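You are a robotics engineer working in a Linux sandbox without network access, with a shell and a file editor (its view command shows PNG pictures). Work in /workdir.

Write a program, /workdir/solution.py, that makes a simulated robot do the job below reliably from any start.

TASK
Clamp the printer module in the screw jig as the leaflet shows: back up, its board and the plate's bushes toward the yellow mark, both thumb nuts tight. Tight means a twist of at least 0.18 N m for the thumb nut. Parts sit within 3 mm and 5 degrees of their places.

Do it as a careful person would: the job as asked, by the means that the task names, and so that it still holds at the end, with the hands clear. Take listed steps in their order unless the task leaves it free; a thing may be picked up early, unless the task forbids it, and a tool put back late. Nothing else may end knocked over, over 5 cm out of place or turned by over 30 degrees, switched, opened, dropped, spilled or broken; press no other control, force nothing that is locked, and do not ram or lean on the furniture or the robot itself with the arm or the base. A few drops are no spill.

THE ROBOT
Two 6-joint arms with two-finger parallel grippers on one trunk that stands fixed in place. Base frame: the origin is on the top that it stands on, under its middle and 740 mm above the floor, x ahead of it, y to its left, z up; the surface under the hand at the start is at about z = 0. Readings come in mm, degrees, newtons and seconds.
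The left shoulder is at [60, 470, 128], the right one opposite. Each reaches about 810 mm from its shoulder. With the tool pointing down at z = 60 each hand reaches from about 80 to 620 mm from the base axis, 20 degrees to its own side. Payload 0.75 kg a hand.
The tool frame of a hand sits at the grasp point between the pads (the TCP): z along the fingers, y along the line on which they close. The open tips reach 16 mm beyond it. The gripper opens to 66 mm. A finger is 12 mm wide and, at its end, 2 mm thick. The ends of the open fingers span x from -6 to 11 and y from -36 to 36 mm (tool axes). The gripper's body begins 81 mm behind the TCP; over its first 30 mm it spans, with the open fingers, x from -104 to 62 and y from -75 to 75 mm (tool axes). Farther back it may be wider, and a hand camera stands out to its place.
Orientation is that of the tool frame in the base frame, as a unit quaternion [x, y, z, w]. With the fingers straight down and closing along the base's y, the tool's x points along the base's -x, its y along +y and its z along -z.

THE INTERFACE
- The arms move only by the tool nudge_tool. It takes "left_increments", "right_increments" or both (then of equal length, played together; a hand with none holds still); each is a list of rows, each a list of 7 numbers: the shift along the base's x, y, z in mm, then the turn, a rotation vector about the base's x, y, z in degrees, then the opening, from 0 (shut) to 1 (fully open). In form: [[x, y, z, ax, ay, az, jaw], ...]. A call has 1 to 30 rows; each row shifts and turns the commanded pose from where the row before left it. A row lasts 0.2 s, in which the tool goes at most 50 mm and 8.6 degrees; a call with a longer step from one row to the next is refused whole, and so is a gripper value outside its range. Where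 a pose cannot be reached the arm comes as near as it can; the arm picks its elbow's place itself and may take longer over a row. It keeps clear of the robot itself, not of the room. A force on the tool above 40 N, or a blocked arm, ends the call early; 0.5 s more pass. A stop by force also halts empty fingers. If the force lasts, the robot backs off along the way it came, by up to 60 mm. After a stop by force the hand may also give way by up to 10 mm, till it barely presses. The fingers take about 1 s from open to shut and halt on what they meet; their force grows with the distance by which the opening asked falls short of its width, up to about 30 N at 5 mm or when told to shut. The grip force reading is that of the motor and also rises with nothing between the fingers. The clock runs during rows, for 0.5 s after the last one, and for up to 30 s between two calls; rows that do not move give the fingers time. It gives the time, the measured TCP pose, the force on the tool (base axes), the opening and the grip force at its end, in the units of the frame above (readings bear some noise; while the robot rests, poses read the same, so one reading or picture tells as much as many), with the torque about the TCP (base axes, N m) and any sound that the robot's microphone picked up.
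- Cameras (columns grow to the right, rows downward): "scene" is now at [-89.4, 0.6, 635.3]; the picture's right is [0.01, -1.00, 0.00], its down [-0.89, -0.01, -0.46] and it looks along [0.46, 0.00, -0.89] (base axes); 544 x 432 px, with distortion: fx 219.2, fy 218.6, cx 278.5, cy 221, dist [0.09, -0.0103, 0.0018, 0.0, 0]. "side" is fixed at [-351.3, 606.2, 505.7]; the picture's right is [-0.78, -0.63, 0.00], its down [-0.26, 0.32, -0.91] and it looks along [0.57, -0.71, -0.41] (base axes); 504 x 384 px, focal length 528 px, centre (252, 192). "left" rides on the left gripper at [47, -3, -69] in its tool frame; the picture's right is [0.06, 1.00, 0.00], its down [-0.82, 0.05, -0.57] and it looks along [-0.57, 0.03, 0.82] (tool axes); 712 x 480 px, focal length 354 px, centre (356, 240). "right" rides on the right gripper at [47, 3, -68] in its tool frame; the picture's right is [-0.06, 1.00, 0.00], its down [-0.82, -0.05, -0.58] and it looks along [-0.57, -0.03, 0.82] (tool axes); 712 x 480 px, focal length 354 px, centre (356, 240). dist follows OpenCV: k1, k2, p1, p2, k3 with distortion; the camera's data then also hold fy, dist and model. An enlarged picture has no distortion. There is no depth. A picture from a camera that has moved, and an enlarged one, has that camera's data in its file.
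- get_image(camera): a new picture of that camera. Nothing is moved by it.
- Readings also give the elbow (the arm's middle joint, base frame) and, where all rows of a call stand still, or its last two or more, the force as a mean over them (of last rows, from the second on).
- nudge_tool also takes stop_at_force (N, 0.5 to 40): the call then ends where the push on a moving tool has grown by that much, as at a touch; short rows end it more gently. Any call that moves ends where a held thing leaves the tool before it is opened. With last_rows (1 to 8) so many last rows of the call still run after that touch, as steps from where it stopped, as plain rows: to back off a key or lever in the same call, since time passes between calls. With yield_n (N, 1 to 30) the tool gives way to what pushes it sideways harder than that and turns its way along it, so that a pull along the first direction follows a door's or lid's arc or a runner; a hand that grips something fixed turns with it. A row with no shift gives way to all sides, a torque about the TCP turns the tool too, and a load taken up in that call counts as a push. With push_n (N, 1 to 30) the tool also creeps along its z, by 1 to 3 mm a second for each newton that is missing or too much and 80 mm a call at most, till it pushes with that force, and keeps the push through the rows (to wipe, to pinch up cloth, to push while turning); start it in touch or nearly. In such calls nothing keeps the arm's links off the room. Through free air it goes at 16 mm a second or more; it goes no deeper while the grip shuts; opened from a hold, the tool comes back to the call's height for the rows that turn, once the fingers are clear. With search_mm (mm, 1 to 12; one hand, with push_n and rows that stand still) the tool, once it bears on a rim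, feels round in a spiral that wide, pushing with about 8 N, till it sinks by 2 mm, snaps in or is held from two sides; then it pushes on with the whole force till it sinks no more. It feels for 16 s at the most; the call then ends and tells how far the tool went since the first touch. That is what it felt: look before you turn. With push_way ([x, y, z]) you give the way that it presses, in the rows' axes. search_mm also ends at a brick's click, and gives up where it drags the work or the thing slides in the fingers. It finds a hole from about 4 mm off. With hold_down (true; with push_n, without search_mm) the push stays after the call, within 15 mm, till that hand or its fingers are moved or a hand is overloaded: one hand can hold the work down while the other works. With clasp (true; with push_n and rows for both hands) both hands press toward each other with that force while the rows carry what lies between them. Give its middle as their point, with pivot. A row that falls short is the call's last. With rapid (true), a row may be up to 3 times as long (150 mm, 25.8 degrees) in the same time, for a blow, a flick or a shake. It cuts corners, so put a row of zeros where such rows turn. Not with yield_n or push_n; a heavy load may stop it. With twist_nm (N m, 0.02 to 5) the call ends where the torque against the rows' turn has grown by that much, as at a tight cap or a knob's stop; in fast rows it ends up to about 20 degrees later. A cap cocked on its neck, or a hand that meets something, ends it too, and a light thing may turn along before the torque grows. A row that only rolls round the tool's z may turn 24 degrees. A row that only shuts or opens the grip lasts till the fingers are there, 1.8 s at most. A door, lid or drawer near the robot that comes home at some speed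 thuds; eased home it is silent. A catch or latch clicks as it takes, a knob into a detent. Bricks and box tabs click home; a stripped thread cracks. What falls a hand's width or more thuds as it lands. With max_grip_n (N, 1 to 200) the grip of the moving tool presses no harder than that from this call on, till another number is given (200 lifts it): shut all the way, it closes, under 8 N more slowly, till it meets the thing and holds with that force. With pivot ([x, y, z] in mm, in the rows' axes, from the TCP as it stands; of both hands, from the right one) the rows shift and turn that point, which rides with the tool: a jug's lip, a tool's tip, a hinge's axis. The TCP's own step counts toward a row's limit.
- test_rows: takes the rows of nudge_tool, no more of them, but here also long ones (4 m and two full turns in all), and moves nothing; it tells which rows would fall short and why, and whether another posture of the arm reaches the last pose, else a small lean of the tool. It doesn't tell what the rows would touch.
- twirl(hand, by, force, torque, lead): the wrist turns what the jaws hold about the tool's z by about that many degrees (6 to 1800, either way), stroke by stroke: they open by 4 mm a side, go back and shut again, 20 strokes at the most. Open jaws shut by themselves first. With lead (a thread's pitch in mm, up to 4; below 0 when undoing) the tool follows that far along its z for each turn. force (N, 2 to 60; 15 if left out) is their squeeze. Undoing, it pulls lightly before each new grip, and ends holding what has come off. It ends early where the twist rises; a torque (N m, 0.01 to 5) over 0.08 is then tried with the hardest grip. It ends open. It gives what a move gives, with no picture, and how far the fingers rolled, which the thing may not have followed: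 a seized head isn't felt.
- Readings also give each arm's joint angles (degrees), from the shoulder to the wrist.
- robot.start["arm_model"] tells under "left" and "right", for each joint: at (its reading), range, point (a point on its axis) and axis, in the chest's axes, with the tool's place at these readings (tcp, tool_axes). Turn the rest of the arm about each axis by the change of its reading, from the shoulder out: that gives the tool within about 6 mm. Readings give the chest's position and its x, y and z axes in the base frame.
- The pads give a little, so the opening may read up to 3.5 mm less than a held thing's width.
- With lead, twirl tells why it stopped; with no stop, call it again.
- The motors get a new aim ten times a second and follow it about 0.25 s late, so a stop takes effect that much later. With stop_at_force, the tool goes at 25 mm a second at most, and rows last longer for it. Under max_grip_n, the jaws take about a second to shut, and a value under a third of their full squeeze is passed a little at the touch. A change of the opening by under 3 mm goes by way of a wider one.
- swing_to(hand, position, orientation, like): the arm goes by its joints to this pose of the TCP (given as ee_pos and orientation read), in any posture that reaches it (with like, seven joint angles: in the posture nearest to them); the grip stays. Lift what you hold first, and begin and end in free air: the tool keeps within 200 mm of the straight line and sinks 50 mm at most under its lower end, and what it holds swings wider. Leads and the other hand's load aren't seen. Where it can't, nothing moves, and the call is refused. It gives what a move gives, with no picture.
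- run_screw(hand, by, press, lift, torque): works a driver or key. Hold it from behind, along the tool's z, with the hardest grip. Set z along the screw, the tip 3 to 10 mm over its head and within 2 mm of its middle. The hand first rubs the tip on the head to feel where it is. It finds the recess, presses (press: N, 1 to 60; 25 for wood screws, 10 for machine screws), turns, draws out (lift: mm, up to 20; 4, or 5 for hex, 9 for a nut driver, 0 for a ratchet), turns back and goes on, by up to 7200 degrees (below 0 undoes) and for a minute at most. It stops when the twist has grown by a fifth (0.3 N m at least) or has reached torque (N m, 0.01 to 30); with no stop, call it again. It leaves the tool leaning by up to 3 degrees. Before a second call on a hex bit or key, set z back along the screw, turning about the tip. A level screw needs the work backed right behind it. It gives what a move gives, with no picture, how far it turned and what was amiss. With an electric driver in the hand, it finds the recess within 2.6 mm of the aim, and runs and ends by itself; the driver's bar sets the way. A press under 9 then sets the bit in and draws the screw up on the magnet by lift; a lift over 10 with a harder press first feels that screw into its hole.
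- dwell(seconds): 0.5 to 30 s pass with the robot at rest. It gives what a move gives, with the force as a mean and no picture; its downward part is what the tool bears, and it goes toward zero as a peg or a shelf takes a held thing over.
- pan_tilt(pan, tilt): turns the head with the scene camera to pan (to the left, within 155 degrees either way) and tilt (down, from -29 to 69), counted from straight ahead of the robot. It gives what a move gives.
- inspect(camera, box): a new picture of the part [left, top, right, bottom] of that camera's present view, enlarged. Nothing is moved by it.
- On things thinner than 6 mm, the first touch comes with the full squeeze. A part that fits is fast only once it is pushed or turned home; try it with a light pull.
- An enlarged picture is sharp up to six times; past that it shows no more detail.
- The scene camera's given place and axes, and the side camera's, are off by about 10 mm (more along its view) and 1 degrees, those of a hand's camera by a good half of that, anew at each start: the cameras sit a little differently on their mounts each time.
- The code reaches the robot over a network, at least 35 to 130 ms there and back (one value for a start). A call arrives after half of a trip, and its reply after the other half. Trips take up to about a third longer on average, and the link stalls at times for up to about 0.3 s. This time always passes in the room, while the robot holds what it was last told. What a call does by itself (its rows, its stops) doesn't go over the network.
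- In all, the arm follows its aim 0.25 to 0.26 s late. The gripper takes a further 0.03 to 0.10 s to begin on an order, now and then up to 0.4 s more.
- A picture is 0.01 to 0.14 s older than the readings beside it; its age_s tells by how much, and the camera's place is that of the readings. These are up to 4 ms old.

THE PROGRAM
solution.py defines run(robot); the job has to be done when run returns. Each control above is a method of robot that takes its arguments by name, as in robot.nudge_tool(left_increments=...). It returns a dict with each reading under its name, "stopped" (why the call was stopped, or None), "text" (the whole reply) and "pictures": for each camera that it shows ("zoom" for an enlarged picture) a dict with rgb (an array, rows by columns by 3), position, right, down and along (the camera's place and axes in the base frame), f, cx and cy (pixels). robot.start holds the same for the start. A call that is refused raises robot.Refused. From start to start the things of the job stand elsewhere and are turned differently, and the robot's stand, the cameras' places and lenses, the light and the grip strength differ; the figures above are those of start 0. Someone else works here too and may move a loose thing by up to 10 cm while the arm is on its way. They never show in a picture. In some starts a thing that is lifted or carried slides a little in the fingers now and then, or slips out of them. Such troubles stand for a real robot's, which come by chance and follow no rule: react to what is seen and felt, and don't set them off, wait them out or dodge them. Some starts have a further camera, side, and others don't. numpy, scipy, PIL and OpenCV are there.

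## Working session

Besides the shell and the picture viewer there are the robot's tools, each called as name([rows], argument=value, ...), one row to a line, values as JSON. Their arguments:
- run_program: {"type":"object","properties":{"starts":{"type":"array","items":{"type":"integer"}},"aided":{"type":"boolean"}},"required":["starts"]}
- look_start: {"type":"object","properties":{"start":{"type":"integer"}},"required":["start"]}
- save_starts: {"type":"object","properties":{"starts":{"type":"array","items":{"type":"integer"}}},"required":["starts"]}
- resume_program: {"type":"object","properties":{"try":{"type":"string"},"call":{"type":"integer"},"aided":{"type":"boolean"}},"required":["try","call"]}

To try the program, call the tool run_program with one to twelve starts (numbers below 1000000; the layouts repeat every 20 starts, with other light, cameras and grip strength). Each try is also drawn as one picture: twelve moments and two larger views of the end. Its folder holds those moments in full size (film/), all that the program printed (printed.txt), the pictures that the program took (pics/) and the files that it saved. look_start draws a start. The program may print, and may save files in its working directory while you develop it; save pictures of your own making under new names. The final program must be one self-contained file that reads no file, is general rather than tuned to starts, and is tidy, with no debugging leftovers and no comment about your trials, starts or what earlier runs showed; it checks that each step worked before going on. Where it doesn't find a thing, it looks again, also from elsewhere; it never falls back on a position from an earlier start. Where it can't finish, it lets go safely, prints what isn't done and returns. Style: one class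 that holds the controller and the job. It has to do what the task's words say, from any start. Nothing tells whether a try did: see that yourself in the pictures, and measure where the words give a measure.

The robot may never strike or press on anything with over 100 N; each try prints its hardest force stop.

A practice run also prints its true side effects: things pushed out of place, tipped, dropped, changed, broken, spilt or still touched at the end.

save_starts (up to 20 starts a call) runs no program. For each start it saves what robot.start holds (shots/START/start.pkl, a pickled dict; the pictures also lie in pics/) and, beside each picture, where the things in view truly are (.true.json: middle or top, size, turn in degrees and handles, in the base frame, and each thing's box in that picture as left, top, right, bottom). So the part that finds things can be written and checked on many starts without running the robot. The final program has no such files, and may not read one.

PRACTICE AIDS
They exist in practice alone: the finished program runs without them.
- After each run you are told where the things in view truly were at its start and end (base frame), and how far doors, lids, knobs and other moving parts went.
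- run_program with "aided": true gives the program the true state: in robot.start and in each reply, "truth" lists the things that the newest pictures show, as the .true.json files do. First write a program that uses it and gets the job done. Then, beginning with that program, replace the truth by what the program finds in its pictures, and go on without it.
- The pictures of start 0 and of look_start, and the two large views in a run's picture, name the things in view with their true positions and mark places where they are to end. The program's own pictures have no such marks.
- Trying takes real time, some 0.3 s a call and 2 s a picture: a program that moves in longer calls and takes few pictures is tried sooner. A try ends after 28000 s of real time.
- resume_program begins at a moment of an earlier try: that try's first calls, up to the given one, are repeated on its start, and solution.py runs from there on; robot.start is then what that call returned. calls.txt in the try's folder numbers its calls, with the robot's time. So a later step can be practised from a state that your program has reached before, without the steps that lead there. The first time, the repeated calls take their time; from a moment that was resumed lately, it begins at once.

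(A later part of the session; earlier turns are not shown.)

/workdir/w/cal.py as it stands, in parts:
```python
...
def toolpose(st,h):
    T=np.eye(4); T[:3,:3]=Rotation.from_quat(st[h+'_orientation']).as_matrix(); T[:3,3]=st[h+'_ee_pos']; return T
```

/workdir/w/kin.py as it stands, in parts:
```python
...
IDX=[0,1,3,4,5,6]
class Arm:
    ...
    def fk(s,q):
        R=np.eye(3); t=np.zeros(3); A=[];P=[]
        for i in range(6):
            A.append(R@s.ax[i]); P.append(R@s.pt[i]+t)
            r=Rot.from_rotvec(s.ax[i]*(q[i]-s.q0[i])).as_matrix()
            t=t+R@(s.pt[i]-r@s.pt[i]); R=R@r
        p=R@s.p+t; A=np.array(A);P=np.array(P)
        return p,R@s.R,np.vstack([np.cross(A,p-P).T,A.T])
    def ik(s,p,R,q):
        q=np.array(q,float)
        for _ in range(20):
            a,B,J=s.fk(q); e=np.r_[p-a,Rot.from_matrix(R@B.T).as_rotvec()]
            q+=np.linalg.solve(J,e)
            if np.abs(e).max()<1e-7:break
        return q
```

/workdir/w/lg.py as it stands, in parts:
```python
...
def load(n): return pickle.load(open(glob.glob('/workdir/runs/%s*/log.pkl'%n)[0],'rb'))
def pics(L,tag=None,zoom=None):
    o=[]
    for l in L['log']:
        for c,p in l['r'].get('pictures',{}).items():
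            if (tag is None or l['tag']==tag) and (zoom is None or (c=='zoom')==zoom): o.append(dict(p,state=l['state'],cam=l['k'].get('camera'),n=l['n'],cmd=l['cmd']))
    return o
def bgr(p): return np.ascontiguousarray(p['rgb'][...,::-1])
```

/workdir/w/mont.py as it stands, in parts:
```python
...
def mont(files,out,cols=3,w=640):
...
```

```bash
cd /workdir; cat w/models.py; cat w/kin.py; cat w/xbase.py; cat w/lg.py; cat w/mont.py
```

```text
from vis import *
S=(-1,1)
JP=dict(h=10,lx=65.1,ly0=44.4,ly1=57.5,lh=0.8,pr=6.05,ph=45,sr=3,sh=57,wx=89.4,wy=59.45,px=58,py=0,ze=9.5,bx=80,by=50,br=4.5,bh=12.3,bolts=1)
def jig(**k):
    p=SimpleNamespace(**{**JP,**k})
    return shape(box('steel',(-p.wx,p.wx),(-p.wy,p.wy),(p.ze-0.2,p.ze)),box('yellow',(-p.lx,p.lx),(p.ly0,p.ly1),(p.h+p.lh-0.1,p.h+p.lh)),box('mixed',(-p.lx,p.lx),(p.ly1,p.wy+0.5),(p.h-1,p.h+p.lh)),
        *[('grey',[(p.bx*s+p.br*np.sin(a),p.by*r+p.br*np.cos(a),z) for a in np.arange(6)*np.pi/3 for z in (p.h,p.bh)],()) for s in S for r in S if p.bolts],
        *[disc('grey',p.px*s,p.py,p.pr,(p.h,p.ph-3)) for s in S],*[disc('mixed',p.px*s,p.py,p.pr,(p.ph-3,p.ph),sides=12) for s in S],*[disc('mixed',p.px*s,p.py,p.sr,(p.ph,p.sh),sides=12) for s in S])
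NP=dict(t=4.5,hr=6.9,w0=37.5,w1=49.8,h=20.3,bev=1.7,t0=24,ty=31.2,wy=34.85,hx=58,hy=0,ox=0)
def nest(**k):
    p=SimpleNamespace(**{**NP,**k})
    return shape(box('brown',(-70,70),(-p.wy,p.wy),(0,p.t),holes=[(p.hx*s,p.hy,p.hr) for s in S]),
        *[box('brown',(p.w0*s+p.ox,p.w1*s+p.ox),(-p.wy,p.wy),(p.t,p.h),p.bev) for s in S],
        *[box('brown',(p.t0*s+p.ox,(p.w0+2)*s+p.ox),(p.ty*r,p.wy*r),(p.t,p.h),min(p.bev,1.5)) for s in S for r in S])
PP=dict(t=6.1,hr=3.5,y0=-16,y1=31,hx=15.6,hy=6.6,hh=22,hb=1.2,bx=21,by=22.55,br=4.85,bh=10,wx=70)
def plate(**k):
    p=SimpleNamespace(**{**PP,**k})
    return shape(box('red',(-p.wx,p.wx),(p.y0,p.y1),(0,p.t),holes=[(58*s,0,p.hr) for s in S]),box('black',(-p.hx,p.hx),(-p.hy,p.hy),(p.t,p.hh),p.hb),
        *[disc('steel',p.bx*s,p.by,p.br,(p.t,p.bh)) for s in S])
def draw(view,model,at,others=(),k=2,res=None,im=None):
    if im is None: im=cv2.resize(np.ascontiguousarray(view.rgb[...,::-1]).astype(np.uint8),None,fx=k,fy=k,interpolation=cv2.INTER_CUBIC)
    line=outline(view,model,at,others) if res is None else res.line
    px=project(view,apply(at,line.points))
    for i,p in enumerate(px):
        c=(255,0,255) if res is None else ((0,255,0) if res.found[i] and abs(res.miss[i])<1.2 else (0,0,255))
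        cv2.circle(im,tuple(np.round(((p+0.5)*k-0.5)*16).astype(int).tolist()),18,c,-1,cv2.LINE_AA,4)
    return im
FP=dict(zt=16,xa=-1.5,xb=8.4,ya=-0.1,yb=1.67,xc=-18.2,xd=17.4,yc=4.55,yd=22.4,zb=-30,xe=16.5,dx=0)
def fingers(w,**k):
    p=SimpleNamespace(**{**FP,**k})
    one=[(x,y,p.zt) for x in (p.xa,p.xb) for y in (p.ya,p.yb)]+[(x,y,p.zb) for x in (p.xc,p.xd) for y in (p.yc,p.yd)]
    rear=[(x,y,-24) for x in (-17,17) for y in (3,21)]+[(x,y,-55) for x in (-28,30) for y in (6,34)]
    return shape(*[(c,[(x+p.dx,s*(w/2+y),z) for x,y,z in b],()) for s in S for c,b in (('black',one),('mixed',rear))])
UP=dict(r=14,h=16,hr=3,bev=0.5)
def nut(**k):
    p=SimpleNamespace(**{**UP,**k})
    return shape(disc('yellow',0,0,p.r,(0,p.h),p.bev,holes=[(0,0,p.hr)],sides=32))
def wire(view,model,at,k=2,im=None):
    if im is None: im=cv2.resize(np.ascontiguousarray(view.rgb[...,::-1]).astype(np.uint8),None,fx=k,fy=k,interpolation=cv2.INTER_CUBIC)
    e=model.edges; P=np.vstack([a+(b-a)*np.linspace(0,1,max(2,int(np.linalg.norm(b-a)/0.8)))[:,None] for a,b in zip(e[:,:3],e[:,3:6])]+[model.rims[:,:3]])
    s=apply(at,P); px=project(view,s); d,_=cast(model,at,rays_of(view,px))
    for p in px[d>s[:,2]-0.3]: cv2.circle(im,tuple(np.round(((p+0.5)*k-0.5)*16).astype(int).tolist()),16,(255,0,255),-1,cv2.LINE_AA,4)
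    return im
MP=dict(rx=21,ry=22.5,rz=25,rr=2.2,yc=-5,zc=9,R=22,xa=-29.5,xb=30.5,pt=2,hy1=29,hx=28,cx0=8,cx1=14.2,cy0=19.3,cy1=25.6,cz=27.3,sx0=-13.3,sx1=-10,sy0=19.7,sy1=22,sz=26.2,
  ay=-29,az=14,by=-24,bz=25,cy=-14,cz2=32,dy=8,dz=32,ey=14,ez=25,wy0=13.8,wy1=15.8,wx=28.7,wz=25.5)
def module(**k):
    p=SimpleNamespace(**{**MP,**k})
    arc=[(p.yc+p.R*np.cos(a),p.zc+p.R*np.sin(a)) for a in np.radians(np.arange(50,201,10))]
    cheek=[(p.ay,0),(p.ay,p.az),(p.by,p.bz),(p.cy,p.cz2),(p.dy,p.dz),(p.ey,p.ez),(p.ey,0)]
    return shape(('black',[(x,y,z) for x in (p.xa,p.xb) for y,z in arc+[(10,1)]],()),
        *[('black',[(x,y,z) for x in xs for y,z in cheek],()) for xs in ((p.xa-p.pt,p.xa),(p.xb,p.xb+p.pt))],
        box('black',(-p.hx,p.hx),(16,p.hy1),(p.rz-5,p.rz-0.2)),
        *[disc('yellow',p.rx*s,p.ry,p.rr,(p.rz-0.1,p.rz),sides=16) for s in S],
        box('white',(p.cx0,p.cx1),(p.cy0,p.cy1),(p.cz-0.2,p.cz)),box('white',(p.sx0,p.sx1),(p.sy0,p.sy1),(p.sz-0.2,p.sz)),
        box('mixed',(-36.5,p.xa-p.pt-0.5),(-21,14),(0,26)),box('mixed',(p.xb+p.pt+0.5,36.5),(-24,14),(0,20)),
        box('mixed',(-36,36),(8,16),(0,27)),box('mixed',(-35.5,35.5),(16,31),(0,19)),*[box('mixed',(28.5*s,35.5*s),(16,28),(0,26)) for s in S],
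        box('mixed',(-9,4),(29,34),(15,34)),box('mixed',(11,22),(29,35),(15,35)))
import numpy as np, pickle
from scipy.spatial.transform import Rotation as Rot
np.set_printoptions(precision=2,suppress=True,linewidth=170)
IDX=[0,1,3,4,5,6]
class Arm:
    def __init__(s,start,h):
        m=start['arm_model'][h]; c=np.array(start['chest position'])
        s.q0=np.radians(np.array(m['at'])[IDX]); s.pt=np.array(m['point'])[IDX]+c
        s.ax=np.array(m['axis'])[IDX]; s.ax/=np.linalg.norm(s.ax,axis=1)[:,None]
        s.p=np.array(m['tcp'])+c; s.R=Rot.from_matrix(np.array(m['tool_axes']).T).as_matrix()
    def fk(s,q):
        R=np.eye(3); t=np.zeros(3); A=[];P=[]
        for i in range(6):
            A.append(R@s.ax[i]); P.append(R@s.pt[i]+t)
            r=Rot.from_rotvec(s.ax[i]*(q[i]-s.q0[i])).as_matrix()
            t=t+R@(s.pt[i]-r@s.pt[i]); R=R@r
        p=R@s.p+t; A=np.array(A);P=np.array(P)
        return p,R@s.R,np.vstack([np.cross(A,p-P).T,A.T])
    def ik(s,p,R,q):
        q=np.array(q,float)
        for _ in range(20):
            a,B,J=s.fk(q); e=np.r_[p-a,Rot.from_matrix(R@B.T).as_rotvec()]
            q+=np.linalg.solve(J,e)
            if np.abs(e).max()<1e-7:break
        return q
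import numpy as np, json, pickle, cv2
from scipy.spatial.transform import Rotation as Rot
DOWN = np.diag([-1.,1,-1])
def Rz(a): return Rot.from_euler('z',a,degrees=True).as_matrix()
def Ry(a): return Rot.from_euler('y',a,degrees=True).as_matrix()
def Rx(a): return Rot.from_euler('x',a,degrees=True).as_matrix()
class X:
    def __init__(s, robot):
        s.robot=robot; s.r=robot.start; s.log=[]; s.n=0; s.truth=robot.start.get('truth')
        s.cmd={h:s.pose(h) for h in ('left','right')}; s.jaw={'left':1,'right':1}
    def call(s,name,tag=None,**k):
        r=getattr(s.robot,name)(**k); s.n+=1
        if 'left_ee_pos' in r: s.r=r
        if r.get('truth'): s.truth=r['truth']
        s.log.append(dict(n=s.n,name=name,tag=tag,k=k,cmd=dict(s.cmd),r=dict(r),state={a:b for a,b in s.r.items() if a!='pictures'}))
        return r
    def thing(s,name): return [t for t in s.truth if name in t['name']][0]
    def pose(s,h): return np.array(s.r[h+'_ee_pos'],float), Rot.from_quat(s.r[h+'_orientation']).as_matrix()
    def go(s,h,p,R,jaw=None,still=1,tag=None,**k):
        p0,R0=s.cmd[h]; d=np.array(p,float)-p0; w=Rot.from_matrix(R@R0.T).as_rotvec(degrees=True)
        if jaw is not None: s.jaw[h]=jaw
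        n=int(max(1,np.ceil(np.linalg.norm(d)/30),np.ceil(np.linalg.norm(w)/8)))
        s.cmd[h]=(np.array(p,float),R)
        r=s.call('nudge_tool',tag=tag,**{h+'_increments':[[*(d/n),*(w/n),s.jaw[h]]]*n+[[0]*6+[s.jaw[h]]]*still},**k)
        if r['stopped']: print('STOP',r['stopped'])
        return r
    def pic(s,c,tag=None): return s.call('get_image',tag=tag,camera=c)['pictures'][c]
    def zoom(s,c,box,tag=None): return s.call('inspect',tag=tag,camera=c,box=[int(b) for b in box])['pictures']['zoom']
    def save(s): pickle.dump(dict(start=s.robot.start,log=s.log),open('log.pkl','wb'))
import pickle,glob,cv2,numpy as np,sys
sys.path.insert(0,'/workdir/w')
from mont import mont
np.set_printoptions(precision=2,suppress=True,linewidth=170)
def load(n): return pickle.load(open(glob.glob('/workdir/runs/%s*/log.pkl'%n)[0],'rb'))
def pics(L,tag=None,zoom=None):
    o=[]
    for l in L['log']:
        for c,p in l['r'].get('pictures',{}).items():
            if (tag is None or l['tag']==tag) and (zoom is None or (c=='zoom')==zoom): o.append(dict(p,state=l['state'],cam=l['k'].get('camera'),n=l['n'],cmd=l['cmd']))
    return o
def bgr(p): return np.ascontiguousarray(p['rgb'][...,::-1])
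import sys,cv2,numpy as np,glob
def mont(files,out,cols=3,w=640):
    ims=[]
    for f in files:
        im=cv2.imread(f) if isinstance(f,str) else f
        im=cv2.resize(im,(w,int(im.shape[0]*w/im.shape[1])),interpolation=cv2.INTER_AREA if w<im.shape[1] else cv2.INTER_CUBIC)
        if isinstance(f,str): cv2.putText(im,f.split('/')[-1][:-4],(4,16),0,0.55,(255,0,255),2)
        ims.append(im)
    h=max(i.shape[0] for i in ims)
    ims=[np.pad(i,((0,h-i.shape[0]),(0,0),(0,0))) for i in ims]
    while len(ims)%cols: ims.append(np.zeros_like(ims[0]))
    cv2.imwrite(out,np.vstack([np.hstack(ims[r:r+cols]) for r in range(0,len(ims),cols)]))
if __name__=='__main__':
    run=glob.glob('runs/%s*'%sys.argv[1])[0]; cols=int(sys.argv[2]); w=int(sys.argv[3])
    fs=[]
    for a in sys.argv[4:]:
        g=sorted(glob.glob(f'{run}/pics/{int(a):03d}_*.png')) if a.isdigit() else sorted(glob.glob(f'{run}/{a}'))
        fs+=g
    mont(fs,'w/m.png',cols,w)
```

```bash
cd /workdir; cat solution.py; cat w/cal.py; cat w/b1.py; cat w/a9.py
```

```text
import numpy as np, json, pickle, cv2
from scipy.spatial.transform import Rotation as Rot
DOWN = np.diag([-1.,1,-1])
def Rz(a): return Rot.from_euler('z',a,degrees=True).as_matrix()
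def Ry(a): return Rot.from_euler('y',a,degrees=True).as_matrix()
def Rx(a): return Rot.from_euler('x',a,degrees=True).as_matrix()
class X:
    def __init__(s, robot):
        s.robot=robot; s.r=robot.start; s.log=[]; s.n=0; s.truth=robot.start.get('truth')
        s.cmd={h:s.pose(h) for h in ('left','right')}; s.jaw={'left':1,'right':1}
    def call(s,name,tag=None,**k):
        r=getattr(s.robot,name)(**k); s.n+=1
        if 'left_ee_pos' in r: s.r=r
        if r.get('truth'): s.truth=r['truth']
        s.log.append(dict(n=s.n,name=name,tag=tag,k=k,cmd=dict(s.cmd),r=dict(r),state={a:b for a,b in s.r.items() if a!='pictures'}))
        return r
    def thing(s,name): return [t for t in s.truth if name in t['name']][0]
    def pose(s,h): return np.array(s.r[h+'_ee_pos'],float), Rot.from_quat(s.r[h+'_orientation']).as_matrix()
    def go(s,h,p,R,jaw=None,still=1,tag=None,**k):
        p0,R0=s.cmd[h]; d=np.array(p,float)-p0; w=Rot.from_matrix(R@R0.T).as_rotvec(degrees=True)
        if jaw is not None: s.jaw[h]=jaw
        n=int(max(1,np.ceil(np.linalg.norm(d)/30),np.ceil(np.linalg.norm(w)/8)))
        s.cmd[h]=(np.array(p,float),R)
        r=s.call('nudge_tool',tag=tag,**{h+'_increments':[[*(d/n),*(w/n),s.jaw[h]]]*n+[[0]*6+[s.jaw[h]]]*still},**k)
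        if r['stopped']: print('STOP',r['stopped'])
        return r
    def pic(s,c,tag=None): return s.call('get_image',tag=tag,camera=c)['pictures'][c]
    def zoom(s,c,box,tag=None): return s.call('inspect',tag=tag,camera=c,box=[int(b) for b in box])['pictures']['zoom']
    def save(s): pickle.dump(dict(start=s.robot.start,log=s.log),open('log.pkl','wb'))
IDX=[0,1,3,4,5,6]
class Arm:
    def __init__(s,start,h):
        m=start['arm_model'][h]; c=np.array(start['chest position'])
        s.q0=np.radians(np.array(m['at'])[IDX]); s.pt=np.array(m['point'])[IDX]+c
        s.ax=np.array(m['axis'])[IDX]; s.ax/=np.linalg.norm(s.ax,axis=1)[:,None]
        s.p=np.array(m['tcp'])+c; s.R=Rot.from_matrix(np.array(m['tool_axes']).T).as_matrix()
    def fk(s,q):
        R=np.eye(3); t=np.zeros(3); A=[];P=[]
        for i in range(6):
            A.append(R@s.ax[i]); P.append(R@s.pt[i]+t)
            r=Rot.from_rotvec(s.ax[i]*(q[i]-s.q0[i])).as_matrix()
            t=t+R@(s.pt[i]-r@s.pt[i]); R=R@r
        p=R@s.p+t; A=np.array(A);P=np.array(P)
        return p,R@s.R,np.vstack([np.cross(A,p-P).T,A.T])
    def ik(s,p,R,q):
        q=np.array(q,float)
        for _ in range(20):
            a,B,J=s.fk(q); e=np.r_[p-a,Rot.from_matrix(R@B.T).as_rotvec()]
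            q+=np.linalg.solve(J,e)
            if np.abs(e).max()<1e-7:break
        return q
def run(robot):
    x=X(robot); h='right'; a=Arm(robot.start,h)
    x.go('left',[270,340,236],DOWN)
    x.go(h,[280,-300,200],Rz(-20)@DOWN,still=3); x.pic(h,tag='finger')
    x.go(h,[280,-300,200],Rz(-20)@DOWN,jaw=0.3,still=5); x.pic(h,tag='finger')
    x.zoom('scene',[235,178,330,250],tag='scene')
    x.go(h,[245,0,140],DOWN,jaw=1,still=3); x.pic(h,tag='step')
    q=a.ik(*x.cmd[h],a.q0)
    for j in range(6):
        for d in [1]*4+[-1]*8+[1]*4:
            q[j]+=np.radians(d*(0.6 if j in (0,1,2) else 1.0)); p,R,_=a.fk(q)
            x.go(h,p,R,still=1); x.pic(h,tag='step')
    rng=np.random.default_rng(0)
    for yaw in (-60,-30,0,30,60,90,120,150,120,60,0):
        R=Rz(yaw)@Rot.from_rotvec(rng.normal(0,5,3)*[1,1,0],degrees=True).as_matrix()@DOWN
        x.go(h,np.array([265,0,135])+R[:,0]*10+rng.normal(0,12,3),R); x.pic(h,tag='pose')
    x.save()
from lg import *
from models import *
from scipy.spatial import cKDTree
def calibrate(groups,P,free,iters=5,spans=(8,5,4,3,2.5,2.5,2.5,2.5),verbose=True,sig=3.0):
    """groups: dict(at, guess, doubt, items=[(view, make(P)->model, others)])"""
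    P=dict(P); P0=dict(P)
    for it in range(iters):
        span=spans[min(it,len(spans)-1)]
        n=len(free); H=np.eye(n)/sig**2; g=np.array([(P0[k]-P[k])/sig**2 for k in free]); back=[]; allm=[]
        cache={}
        def mk(make,j):
            key=(id(make),j)
            if key not in cache: cache[key]=make(**(P if j<0 else {**P,free[j]:P[free[j]]+0.1}))
            return cache[key]
        for G in groups:
            A=[];B=[];r=[];w=[]
            for view,make,others in G['items']:
                at=G['at']; m=mk(make,-1); line=outline(view,m,at,others)
                if len(line.points)<5: continue
                tg,found=borders(view,line,at,span*max(1,view.f/800))
                seen=apply(at,line.points); px=project(view,seen); miss=np.sum((tg-px)*line.normals,1)
                pull=np.c_[line.normals,-np.sum(line.normals*seen[:,:2],1)/seen[:,2]]*(view.f/seen[:,2:])@at[:3,:3]
                a=np.c_[pull,np.cross(line.points,pull)]; b=np.zeros((len(px),n))
                for j in range(n):
                    l2=outline(view,mk(make,j),at,others); p2=project(view,apply(at,l2.points))
                    d,i=cKDTree(np.c_[p2,l2.normals*30,l2.inside*50]).query(np.c_[px,line.normals*30,line.inside*50])
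                    v=np.sum((p2[i]-px)*(line.normals+l2.normals[i])/2,1)/0.1
                    b[:,j]=np.where((d<6)&(np.abs(v)<2.5*view.f/seen[:,2]),v,0)
                sc=span/4*max(1,view.f/800)
                A.append(a);B.append(b);r.append(miss);w.append(found/(1+(miss/sc)**2)**2/1.0); allm.append(np.where(found,np.abs(miss),9))
            if not A: back.append(None); continue
            A=np.vstack(A);B=np.vstack(B);r=np.concatenate(r);w=np.concatenate(w)
            pr=np.linalg.inv(G['doubt']); Haa=A.T*w@A+pr; ga=A.T@(w*r)-pr@twist(inv(G['guess'])@G['at']); Hab=A.T*w@B
            Hi=np.linalg.inv(Haa); H+=B.T*w@B-Hab.T@Hi@Hab; g+=B.T@(w*r)-Hab.T@Hi@ga; back.append((Hi,ga,Hab))
        d=np.linalg.solve(H,g) if n else np.zeros(0)
        for k,x in zip(free,d): P[k]+=x
        for G,b in zip(groups,back):
            if b: s=b[0]@(b[1]-b[2]@d); G['at']=G['at']@pose(s[:3],s[3:])
        allm=np.concatenate(allm)
        if verbose: print(it,'med %.2f in1 %.2f'%(np.median(allm),np.mean(allm<1)),' '.join('%s=%.2f'%(k,P[k]) for k in free),flush=True)
    if n and verbose: print('sd',np.sqrt(np.diag(np.linalg.inv(H))))
    return P
def toolpose(st,h):
    T=np.eye(4); T[:3,:3]=Rotation.from_quat(st[h+'_orientation']).as_matrix(); T[:3,3]=st[h+'_ee_pos']; return T
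import sys,json; sys.path.insert(0,'w')
from cal import *
J=jig(); ims=[]
for i in range(20):
    s=pickle.load(open(f'shots/{i}/start.pkl','rb')); v=prepare(s['pictures']['scene']); T=json.load(open(f'shots/{i}/pics/000_scene.true.json'))['things']
    X,Y=np.meshgrid(np.arange(700,-50,-2.),np.arange(600,-600,-2.),indexing='ij'); im=sample(v.rgb,project(v,apply(inv(v.given),np.stack([X,Y,0*X+10],-1)))); t=tint(im)
    yel=((t[...,0]>0.12)&(t[...,1]>0.05)).astype(np.uint8); n,lab,st,c=cv2.connectedComponentsWithStats(yel); best=None
    for k in range(1,n):
        if st[k,4]<100: continue
        pts=np.c_[X[lab==k],Y[lab==k]]; (cx,cy),(w,h),a=cv2.minAreaRect(pts.astype(np.float32))
        if 115<max(w,h)<145 and min(w,h)<22:
            g=inv(v.given)@level(cx-51,cy,0,-90); r=fit(v,J,g,spread([10,10,1],[.3,.3,10]),reach=6)
            if best is None or r.support>best.support: best=r
    W=v.given@best.at; j=W[:3,3]; D=lambda p:'%d/%d'%(np.hypot(p[0]-60,p[1]-470),np.hypot(p[0]-60,p[1]+470))
    print(i,'jig',j[:2].round(),round(np.degrees(twist(W)[5])+90),'%.2f'%best.support,D(j),'|',' '.join(x['name'].split()[-1][:4]+' '+D(x['centre']) for x in T[:5]),'leaf %d'%(T[5]['centre'][0]-96-j[0]))
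    ims.append(np.ascontiguousarray(im[...,::-1]).astype(np.uint8))
mont([ims[i] for i in (1,4,8,13,16,18)],'w/m.png',3,600)
import sys; sys.path.insert(0,'w')
from cal import *
from kin import Arm,IDX
from scipy.optimize import least_squares
import functools
o,M=pickle.load(open('w/a6.pkl','rb')); L=load('005'); P=pics(L,'step')+pics(L,'pose'); a=Arm(L['start'],'right'); F=fingers(66.2)
sel=list(range(0,97,3))+list(range(97,108)); V={i:prepare(P[i]) for i in sel}
def evaluate(J,name,sel=sel):
    R=[fit(V[i],J,o[i]['at'],spread(5,3),[(F,M)],reach=6) for i in sel]
    def cam(x,i):
        p,Rm,_=a.fk(o[i]['qr']+x[:6]); T=np.eye(4);T[:3,:3]=Rm;T[:3,3]=p
        return T@pose(x[6:9],x[9:12])@inv(M)
    def res(x,raw=False):
        W=level(267,10,0,-89.5)@pose(x[12:15],x[15:18]); out=[]
        for i,r in zip(sel,R):
            e=twist(inv(inv(cam(x,i))@W@level(0,0,50))@r.at@level(0,0,50)); out.append(e)
        out=np.array(out)
        if raw: return out*[1,1,1,57.3,57.3,57.3]
        return np.r_[(out/np.r_[.3,.3,.3,np.radians([.3,.3,.2])]).ravel(),x[:6]/np.radians(3),x[6:9]/1,x[9:12]/np.radians(.3),x[12:15]/[10,10,2],x[15:18]/np.radians([.3,.3,2])]
    s=least_squares(res,np.zeros(18),x_scale='jac'); e=res(s.x,True)
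    print(name,'sup %.2f'%np.mean([r.support for r in R]),'steps',e[:-11].std(0),'poses',e[-11:].std(0),'mean',e[-11:].mean(0))
    return s.x,e
if __name__=='__main__':
    x,e=evaluate(jig(),'new'); print(np.degrees(x[:6]),x[6:9],np.degrees(x[9:12]),x[12:15],np.degrees(x[15:])); print(e[-11:])
    evaluate(jig(bolts=0),'nobolts')
    groups=[dict(at=o[i]['at'],guess=o[i]['at'],doubt=spread(5,3),items=[(V[i],jig,[(F,M)])]) for i in sel[-13:]]
    Q=calibrate(groups,JP,['lx','ly0','lh','wx','wy','bx','by','br','bh','pr'],iters=4,spans=(4,2.5),sig=0.5)
    evaluate(jig(**Q),'cal')
```

View /workdir/start0/pics/000_scene.png

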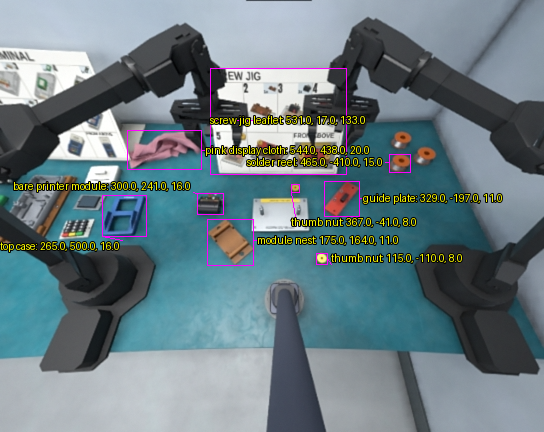

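```bash
cd /workdir; cat shots/0/pics/000_scene.true.json; python3 -c "
import pickle
s=pickle.load(open('shots/0/start.pkl','rb'))
print(s['arm_model']); print({k:v for k,v in s.items() if k not in ('pictures','arm_model','text')})
"; ls runs runs/005_start0 runs/005_start0/film; cat w/b4.py | head -50
```

```text
{"time_s": 0.0, "things": [{"name": "module nest", "centre": [175.0, 164.0, 11.0], "size": [140.0, 70.0, 21.0], "yaw": -137.0, "tilt": 0, "foot_top_z": [0.0, 21.0], "box": [207, 219, 253, 265]}, {"name": "bare printer module", "centre": [300.0, 241.0, 16.0], "size": [71.0, 62.0, 32.0], "yaw": 87.0, "tilt": 180, "foot_top_z": [0.0, 32.0], "box": [197, 193, 223, 214]}, {"name": "guide plate", "centre": [329.0, -197.0, 11.0], "size": [140.0, 47.0, 22.0], "yaw": -39.0, "tilt": 0, "foot_top_z": [0.0, 22.0], "box": [324, 181, 359, 216]}, {"name": "thumb nut", "centre": [115.0, -110.0, 8.0], "size": [28.0, 28.0, 16.0], "yaw": 167.0, "tilt": 0, "foot_top_z": [0.0, 16.0], "box": [316, 253, 327, 264]}, {"name": "thumb nut", "centre": [367.0, -41.0, 8.0], "size": [28.0, 28.0, 16.0], "yaw": 12.0, "tilt": 0, "foot_top_z": [0.0, 16.0], "box": [291, 184, 299, 192]}, {"name": "screw jig leaflet", "centre": [531.0, 17.0, 133.0], "size": [420.0, 193.0, 265.0], "yaw": -91.0, "tilt": 0, "foot_top_z": [0.0, 265.0], "box": [210, 68, 346, 174]}, {"name": "solder reel", "centre": [465.0, -410.0, 15.0], "size": [54.0, 54.0, 29.0], "yaw": 130.0, "tilt": 0, "foot_top_z": [0.0, 29.0], "box": [389, 154, 410, 172]}, {"name": "top case", "centre": [265.0, 500.0, 16.0], "size": [86.0, 139.0, 32.0], "yaw": -88.0, "tilt": 0, "foot_top_z": [0.0, 32.0], "box": [102, 195, 146, 236]}, {"name": "pink display cloth", "centre": [544.0, 438.0, 20.0], "corners": [[456.0, 539.0, 6.0], [552.0, 313.0, 1.0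], [585.0, 303.0, 1.0], [543.0, 542.0, 15.0]], "top_z": 72.0, "box": [127, 130, 201, 169]}]}{'left': {'at': [51.07, 12.59, 0.0, 72.09, 0.1, 96.07, 50.92], 'range': [[-175.0, 175.0], [-104.0, 70.0], [0.0, 0.0], [2.0, 178.0], [-175.0, 175.0], [-105.0, 126.0], [-175.0, 175.0]], 'point': [[60.0, 470.0, -48.0], [60.0, 470.0, 0.0], [60.0, 470.0, 0.0], [137.6, 373.9, 279.8], [262.7, 219.0, 298.4], [325.3, 141.5, 307.7], [324.3, 142.5, 202.9]], 'axis': [[0.0, 0.0, -1.0], [0.778, 0.6283, 0.0], [0.0, 0.0, 0.0], [0.778, 0.6283, 0.0], [-0.6256, 0.7746, -0.0927], [0.7781, 0.6282, -0.0018], [0.0096, -0.009, 0.9999]], 'slides': [False, False, False, False, False, False, False], 'tcp': [323.5, 143.3, 107.9], 'tool_axes': [[-1.0, 0.0021, 0.0088], [0.0022, 1.0, 0.009], [-0.0088, 0.009, -0.9999]]}, 'right': {'at': [52.57, 20.53, 0.0, 60.47, -0.1, 99.65, 52.36], 'range': [[-175.0, 175.0], [-104.0, 70.0], [0.0, 0.0], [2.0, 178.0], [-175.0, 175.0], [-105.0, 126.0], [-175.0, 175.0]], 'point': [[60.0, -470.0, -48.0], [60.0, -470.0, 0.0], [60.0, -470.0, 0.0], [157.9, -342.2, 260.1], [277.9, -185.3, 291.4], [338.0, -106.9, 307.0], [337.4, -108.0, 202.3]], 'axis': [[0.0, 0.0, 1.0], [-0.794, 0.6079, 0.0], [0.0, 0.0, 0.0], [-0.794, 0.6079, 0.0], [0.6004, 0.7843, 0.1565], [-0.7939, 0.6081, -0.0017], [-0.0055, -0.0101, -0.9999]], 'slides': [False, False, False, False, False, False, False], 'tcp': [336.9, -108.9, 107.3], 'tool_axes': [[-1.0, -0.0024, 0.0047], [-0.0025, 0.9999, -0.01], [-0.0047, -0.0101, -0.9999]]}}
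{'stopped': None, 't': 0.0, 'left_ee_pos': [323.3, 143.7, 236.0], 'left_orientation': [0.001, 1.0, 0.005, -0.004], 'left_contact_force': [-0.1, 0.6, -0.7], 'left_torque': [-0.01, -0.07, 0.01], 'left_grip_width': 66.1, 'left_finger_force': 0.1, 'left_joint angles': [51.1, 12.6, 0.0, 72.1, 0.1, 96.1, 50.9], 'left_elbow': [138.5, 373.1, 407.2], 'right_ee_pos': [337.0, -108.9, 235.2], 'right_orientation': [-0.002, 1.0, -0.005, -0.003], 'right_contact_force': [0.0, -0.6, -0.6], 'right_torque': [0.01, -0.05, -0.03], 'right_grip_width': 66.3, 'right_finger_force': 0.0, 'right_joint angles': [52.6, 20.5, 0.0, 60.5, -0.1, 99.7, 52.4], 'right_elbow': [156.8, -344.0, 388.5], 'chest position': [0.0, 0.1, 128.1], 'chest axes': [[1.0, 0.0004, 0.0], [-0.0004, 1.0, 0.0], [0.0, 0.0, 1.0]], 'head pan, tilt': [0.6, 62.5]}
runs:
002_start0
003_start0
004_start0
005_start0

runs/005_start0:
calls.txt
film
film.png
log.pkl
pics
printed.txt
solution.py

runs/005_start0/film:
00_0s.png
01_13s.png
02_24s.png
03_40s.png
04_50s.png
05_61s.png
06_72s.png
07_82s.png
08_93s.png
09_110s.png
10_125s.png
11_135s.png
import sys; sys.path.insert(0,'w')
from cal import *
L=load('004'); Z=pics(L,'printer module',True); N=pics(L,'printer module',False); C=pickle.load(open('w/C.pkl','rb')); F=fingers(66.1)
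v=prepare(N[0]); g=inv(v.given)@toolpose(N[0]['state'],'left')
rs=[fit(v,F,g,spread(3.5,0.35),reach=24,start=coarse(v,F,pose((0,0,d))@g,6)) for d in (-8,0,8)]; print([r.support for r in rs]); r=max(rs,key=lambda r:r.support); ML=r.at;print(twist(inv(g)@r.at)*[1,1,1,57.3,57.3,57.3])
M=pickle.load(open('w/M0.pkl','rb')); M['left']=ML; pickle.dump(M,open('w/M0.pkl','wb'))
groups=[]
for i,c in C.items():
    c=c.copy(); k=42/43.2; c[:3,3]=apply(c,[0,22.5,28])*k-c[:3,:3]@[0,22.5,25]
    groups.append(dict(at=c,guess=c,doubt=spread(2,0.3),items=[(prepare(Z[i]),module,[(F,ML)])]))
Q=calibrate(groups,MP,['rr','yc','zc','R','xa','xb','hy1','cx0','cx1','cy0','cy1','cz','sx0','sx1','sy0','sy1','sz','ay','az','by','bz','cy','cz2','dy','dz'],iters=7,sig=1.0,spans=(10,8,6,4,3,2.5),verbose=False)
print({k:round(float(v),1) for k,v in Q.items()})
m=module(**Q); ims=[]
for G in groups[:4]+groups[5:]:
    v,_,o=G['items'][0]; r=fit(v,m,G['at'],spread(.001,.001),o,reach=3); ims.append(draw(v,m,G['at'],o,res=r)); print(r.support,twist(inv(G['guess'])@G['at'])*[1,1,1,57.3,57.3,57.3])
mont(ims,'w/m.png',3,660)
```

```bash
cd /workdir; python3 - <<'E'
import sys; sys.path.insert(0,'w')
from lg import *
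L=load('004')
from collections import Counter
print(Counter((l['tag'],l['name']) for l in L['log']))
tags=[t for t in dict.fromkeys(l['tag'] for l in L['log']) if t]
ims=[]
for t in tags:
    Z=pics(L,t,True); N=pics(L,t,False)
    if Z: ims+= [bgr(N[0]),bgr(Z[0]),bgr(Z[min(2,len(Z)-1)])]
mont(ims,'w/m.png',3,560)
E
```

```text
Counter({(None, 'nudge_tool'): 33, ('printer module', 'get_image'): 10, ('printer module', 'inspect'): 10, ('finger', 'get_image'): 6, ('finger', 'inspect'): 6, ('guide plate', 'get_image'): 5, ('guide plate', 'inspect'): 5, ('module nest', 'get_image'): 4, ('module nest', 'inspect'): 4, ('other', 'get_image'): 2, ('other', 'inspect'): 2, (None, 'get_image'): 1})
```

View /workdir/w/m.png

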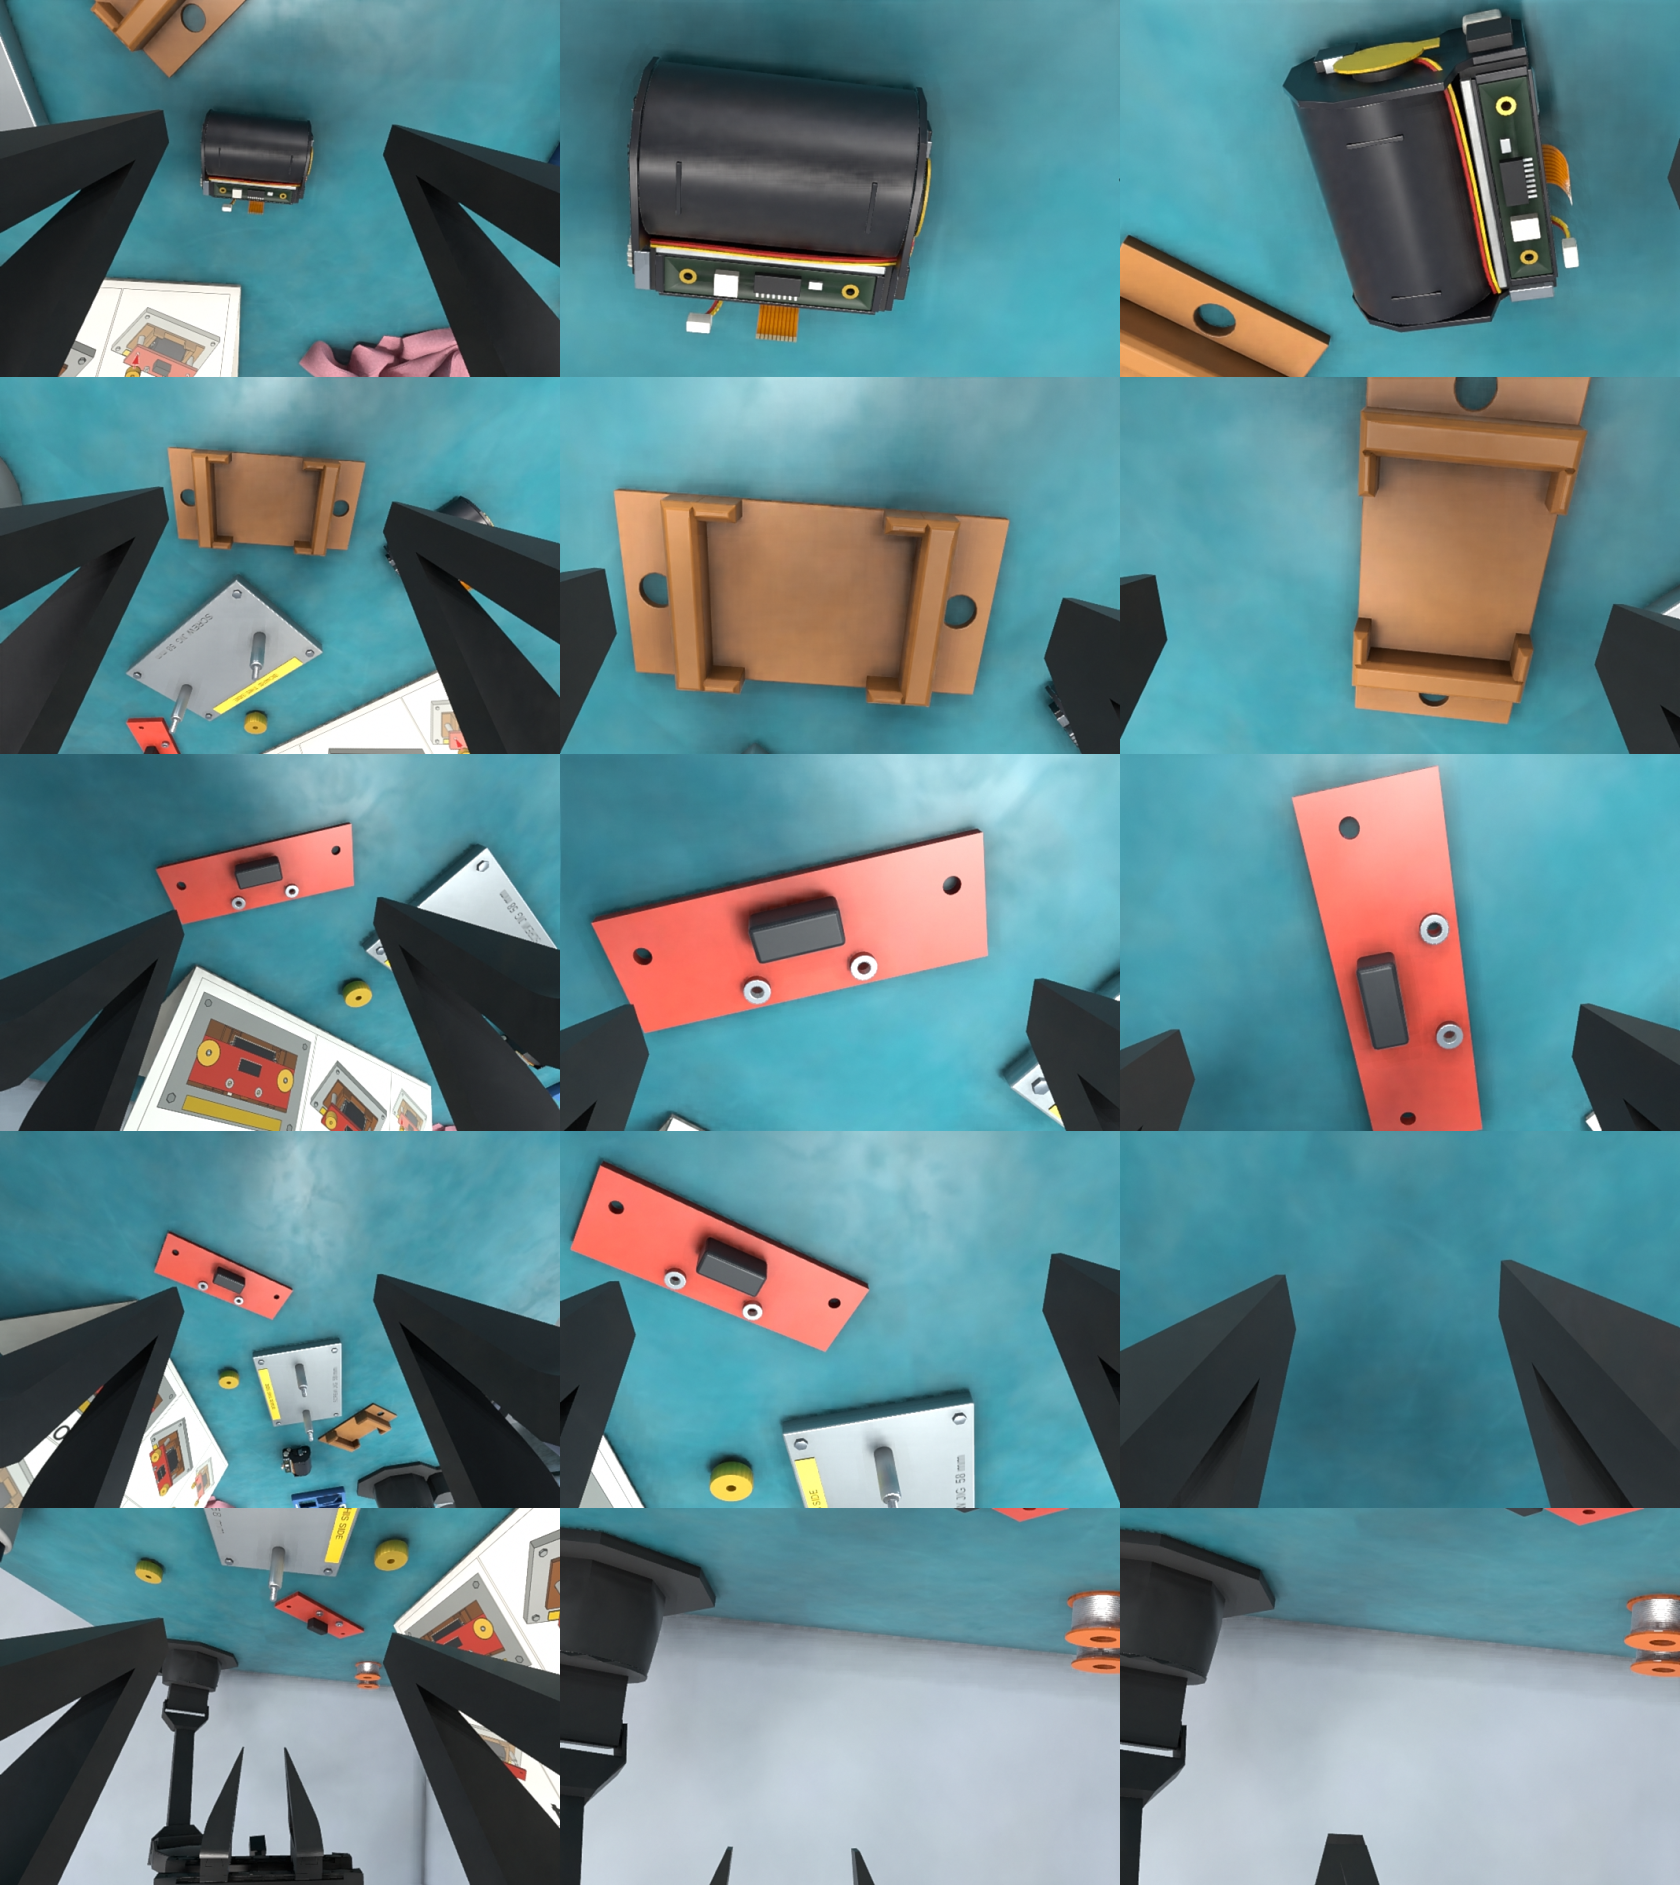

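```bash
cd /workdir; cat > w/c1.py <<'E'
import sys; sys.path.insert(0,'w')
from cal import *
from kin import Arm,IDX
for run,h in (('005','right'),('004','left'),('004','right')):
    L=load(run); a=Arm(L['start'],h); lag=[];tau=[];Q=[];tags=[]
    for l in L['log']:
        r=l['r']
        if l['name']!='nudge_tool' or h+'_increments' not in l['k']: continue
        T=toolpose(r,h); q=a.ik(T[:3,3],T[:3,:3],np.radians(np.array(r[h+'_joint angles'])[IDX])); qc=a.ik(*l['cmd'][h],q)
        J=a.fk(q)[2]; w=np.r_[np.array(r[h+'_contact_force'])/1000,r[h+'_torque']]
        lag.append(np.degrees(qc-q)); tau.append(J.T@w); Q.append(np.degrees(q))
    lag=np.array(lag);tau=np.array(tau);Q=np.array(Q)
    print(run,h,len(lag))
    for j in range(6):
        k,b=np.polyfit(tau[:,j],lag[:,j],1); e=lag[:,j]-k*tau[:,j]-b
        print(j,'deg/Nm %.3f  Nm/rad %.1f bias %.2f res %.3f'%(k,57.3/k,b,e.std()),'lag range',np.percentile(lag[:,j],[3,97]),'tau',np.percentile(tau[:,j],[3,97]))
    if run=='005':
        for j in range(6): print(j,lag[3+16*j:3+16*j+17,j])
print(L['log'][3]['r']['text'])
E
python3 w/c1.py
```

```text
005 right 110
0 deg/Nm -0.140  Nm/rad -409.2 bias -0.18 res 0.152 lag range [-0.46  0.29] tau [-0.61  0.53]
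1 deg/Nm -0.081  Nm/rad -708.6 bias 0.30 res 0.787 lag range [-1.48  1.13] tau [-1.9   2.16]
2 deg/Nm -0.082  Nm/rad -699.3 bias -0.63 res 0.849 lag range [-1.21  0.86] tau [-3.85  4.64]
3 deg/Nm -0.021  Nm/rad -2791.7 bias 0.33 res 0.356 lag range [-0.84  0.74] tau [-0.22  0.26]
4 deg/Nm 0.040  Nm/rad 1424.3 bias 0.21 res 0.672 lag range [-1.29  0.82] tau [-2.94  2.99]
5 deg/Nm -1.411  Nm/rad -40.6 bias -0.28 res 0.195 lag range [-0.69  0.08] tau [-0.05  0.05]
0 [-0.05 -0.06 -0.03 -0.04 -0.38 -0.38 -0.42 -0.41 -0.37 -0.47 -0.39 -0.48 -0.04 -0.06 -0.13 -0.11 -0.16]
1 [ 1.16  0.99  1.11  1.17  0.55 -0.05 -0.73 -1.18 -0.95 -1.08 -1.32 -1.11 -0.47  0.13  0.76  1.13  1.1 ]
2 [-0.75 -1.11 -0.75 -0.62 -1.2  -1.09 -1.03 -1.22 -0.94 -0.91 -1.   -1.35 -0.38 -0.35 -0.42 -0.15 -0.56]
3 [ 0.73  0.53  0.66  0.64  0.19  0.38 -0.02  0.28  0.34  0.43  0.37 -0.12  0.78  0.75  0.49  0.58  0.46]
4 [ 0.17  0.54  0.5   0.82 -0.18  0.24 -0.41  0.14  0.32 -0.29  0.27 -0.08  0.35  0.72  0.83  0.57  0.57]
5 [-0.15  0.04 -0.22  0.15 -0.59 -0.67 -0.59 -0.71 -0.56 -0.87 -0.41 -0.7  -0.27  0.01 -0.02  0.08 -0.01]
004 left 18
0 deg/Nm -0.800  Nm/rad -71.6 bias 0.20 res 0.393 lag range [-0.65  0.75] tau [-0.32  0.3 ]
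1 deg/Nm -0.119  Nm/rad -482.6 bias -0.15 res 0.833 lag range [-1.46  1.56] tau [-1.57  1.01]
2 deg/Nm -0.044  Nm/rad -1291.4 bias 0.59 res 0.547 lag range [-0.59  1.38] tau [-3.79  4.12]
3 deg/Nm 1.202  Nm/rad 47.7 bias -0.46 res 0.628 lag range [-1.16  1.05] tau [-0.15  0.35]
4 deg/Nm -0.181  Nm/rad -317.1 bias -1.36 res 0.823 lag range [-2.74 -0.14] tau [-2.63  2.26]
5 deg/Nm -1.668  Nm/rad -34.4 bias 0.30 res 0.654 lag range [-0.9   1.35] tau [-0.07  0.08]
004 right 15
0 deg/Nm -0.217  Nm/rad -263.6 bias 0.15 res 0.535 lag range [-0.56  1.06] tau [-0.57  0.34]
1 deg/Nm 0.131  Nm/rad 436.4 bias -0.08 res 0.801 lag range [-1.31  1.43] tau [-0.14  1.63]
2 deg/Nm -0.200  Nm/rad -286.8 bias 0.62 res 0.570 lag range [-0.88  1.58] tau [-2.98  4.  ]
3 deg/Nm -0.625  Nm/rad -91.7 bias -0.07 res 0.980 lag range [-1.38  1.17] tau [-0.24  0.19]
4 deg/Nm 0.114  Nm/rad 504.7 bias -1.12 res 0.810 lag range [-2.66  0.16] tau [-2.    2.51]
5 deg/Nm 6.727  Nm/rad 8.5 bias 0.18 res 0.541 lag range [-0.52  1.28] tau [-0.05  0.07]
t: 6.5
left_ee_pos: [248.8, 241.9, 123.2]
left_orientation: [0.0, 1.0, -0.009, 0.005]
left_contact_force: [1.3, -0.2, 5.6]
left_torque: [0.19, 0.24, 0.01]
left_grip_width: 66.1
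left_finger_force: 0.1
left_joint angles: [50.2, -8.8, 0.0, 120.5, 0.3, 67.1, 50.1]
left_elbow: [68.2, 461.8, 434.6]
right_ee_pos: [291.3, -309.5, 238.2]
right_orientation: [0.001, 1.0, -0.001, -0.003]
right_contact_force: [6.8, 5.4, 3.7]
right_torque: [-0.16, 0.1, -0.01]
right_grip_width: 66.3
right_finger_force: 0.1
right_joint angles: [34.7, -14.4, 0.0, 103.6, 0.2, 91.3, 34.7]
right_elbow: [47.2, -482.2, 432.4]
left joints allow a turn about the tool's z of: [220.0, -120.0]
chest position: [0.0, 0.1, 128.1]
chest axes: [[1.0, 0.0, 0.0], [0.0, 1.0, 0.0], [0.0, 0.0, 1.0]]
head pan, tilt: [0.6, 62.5]
```

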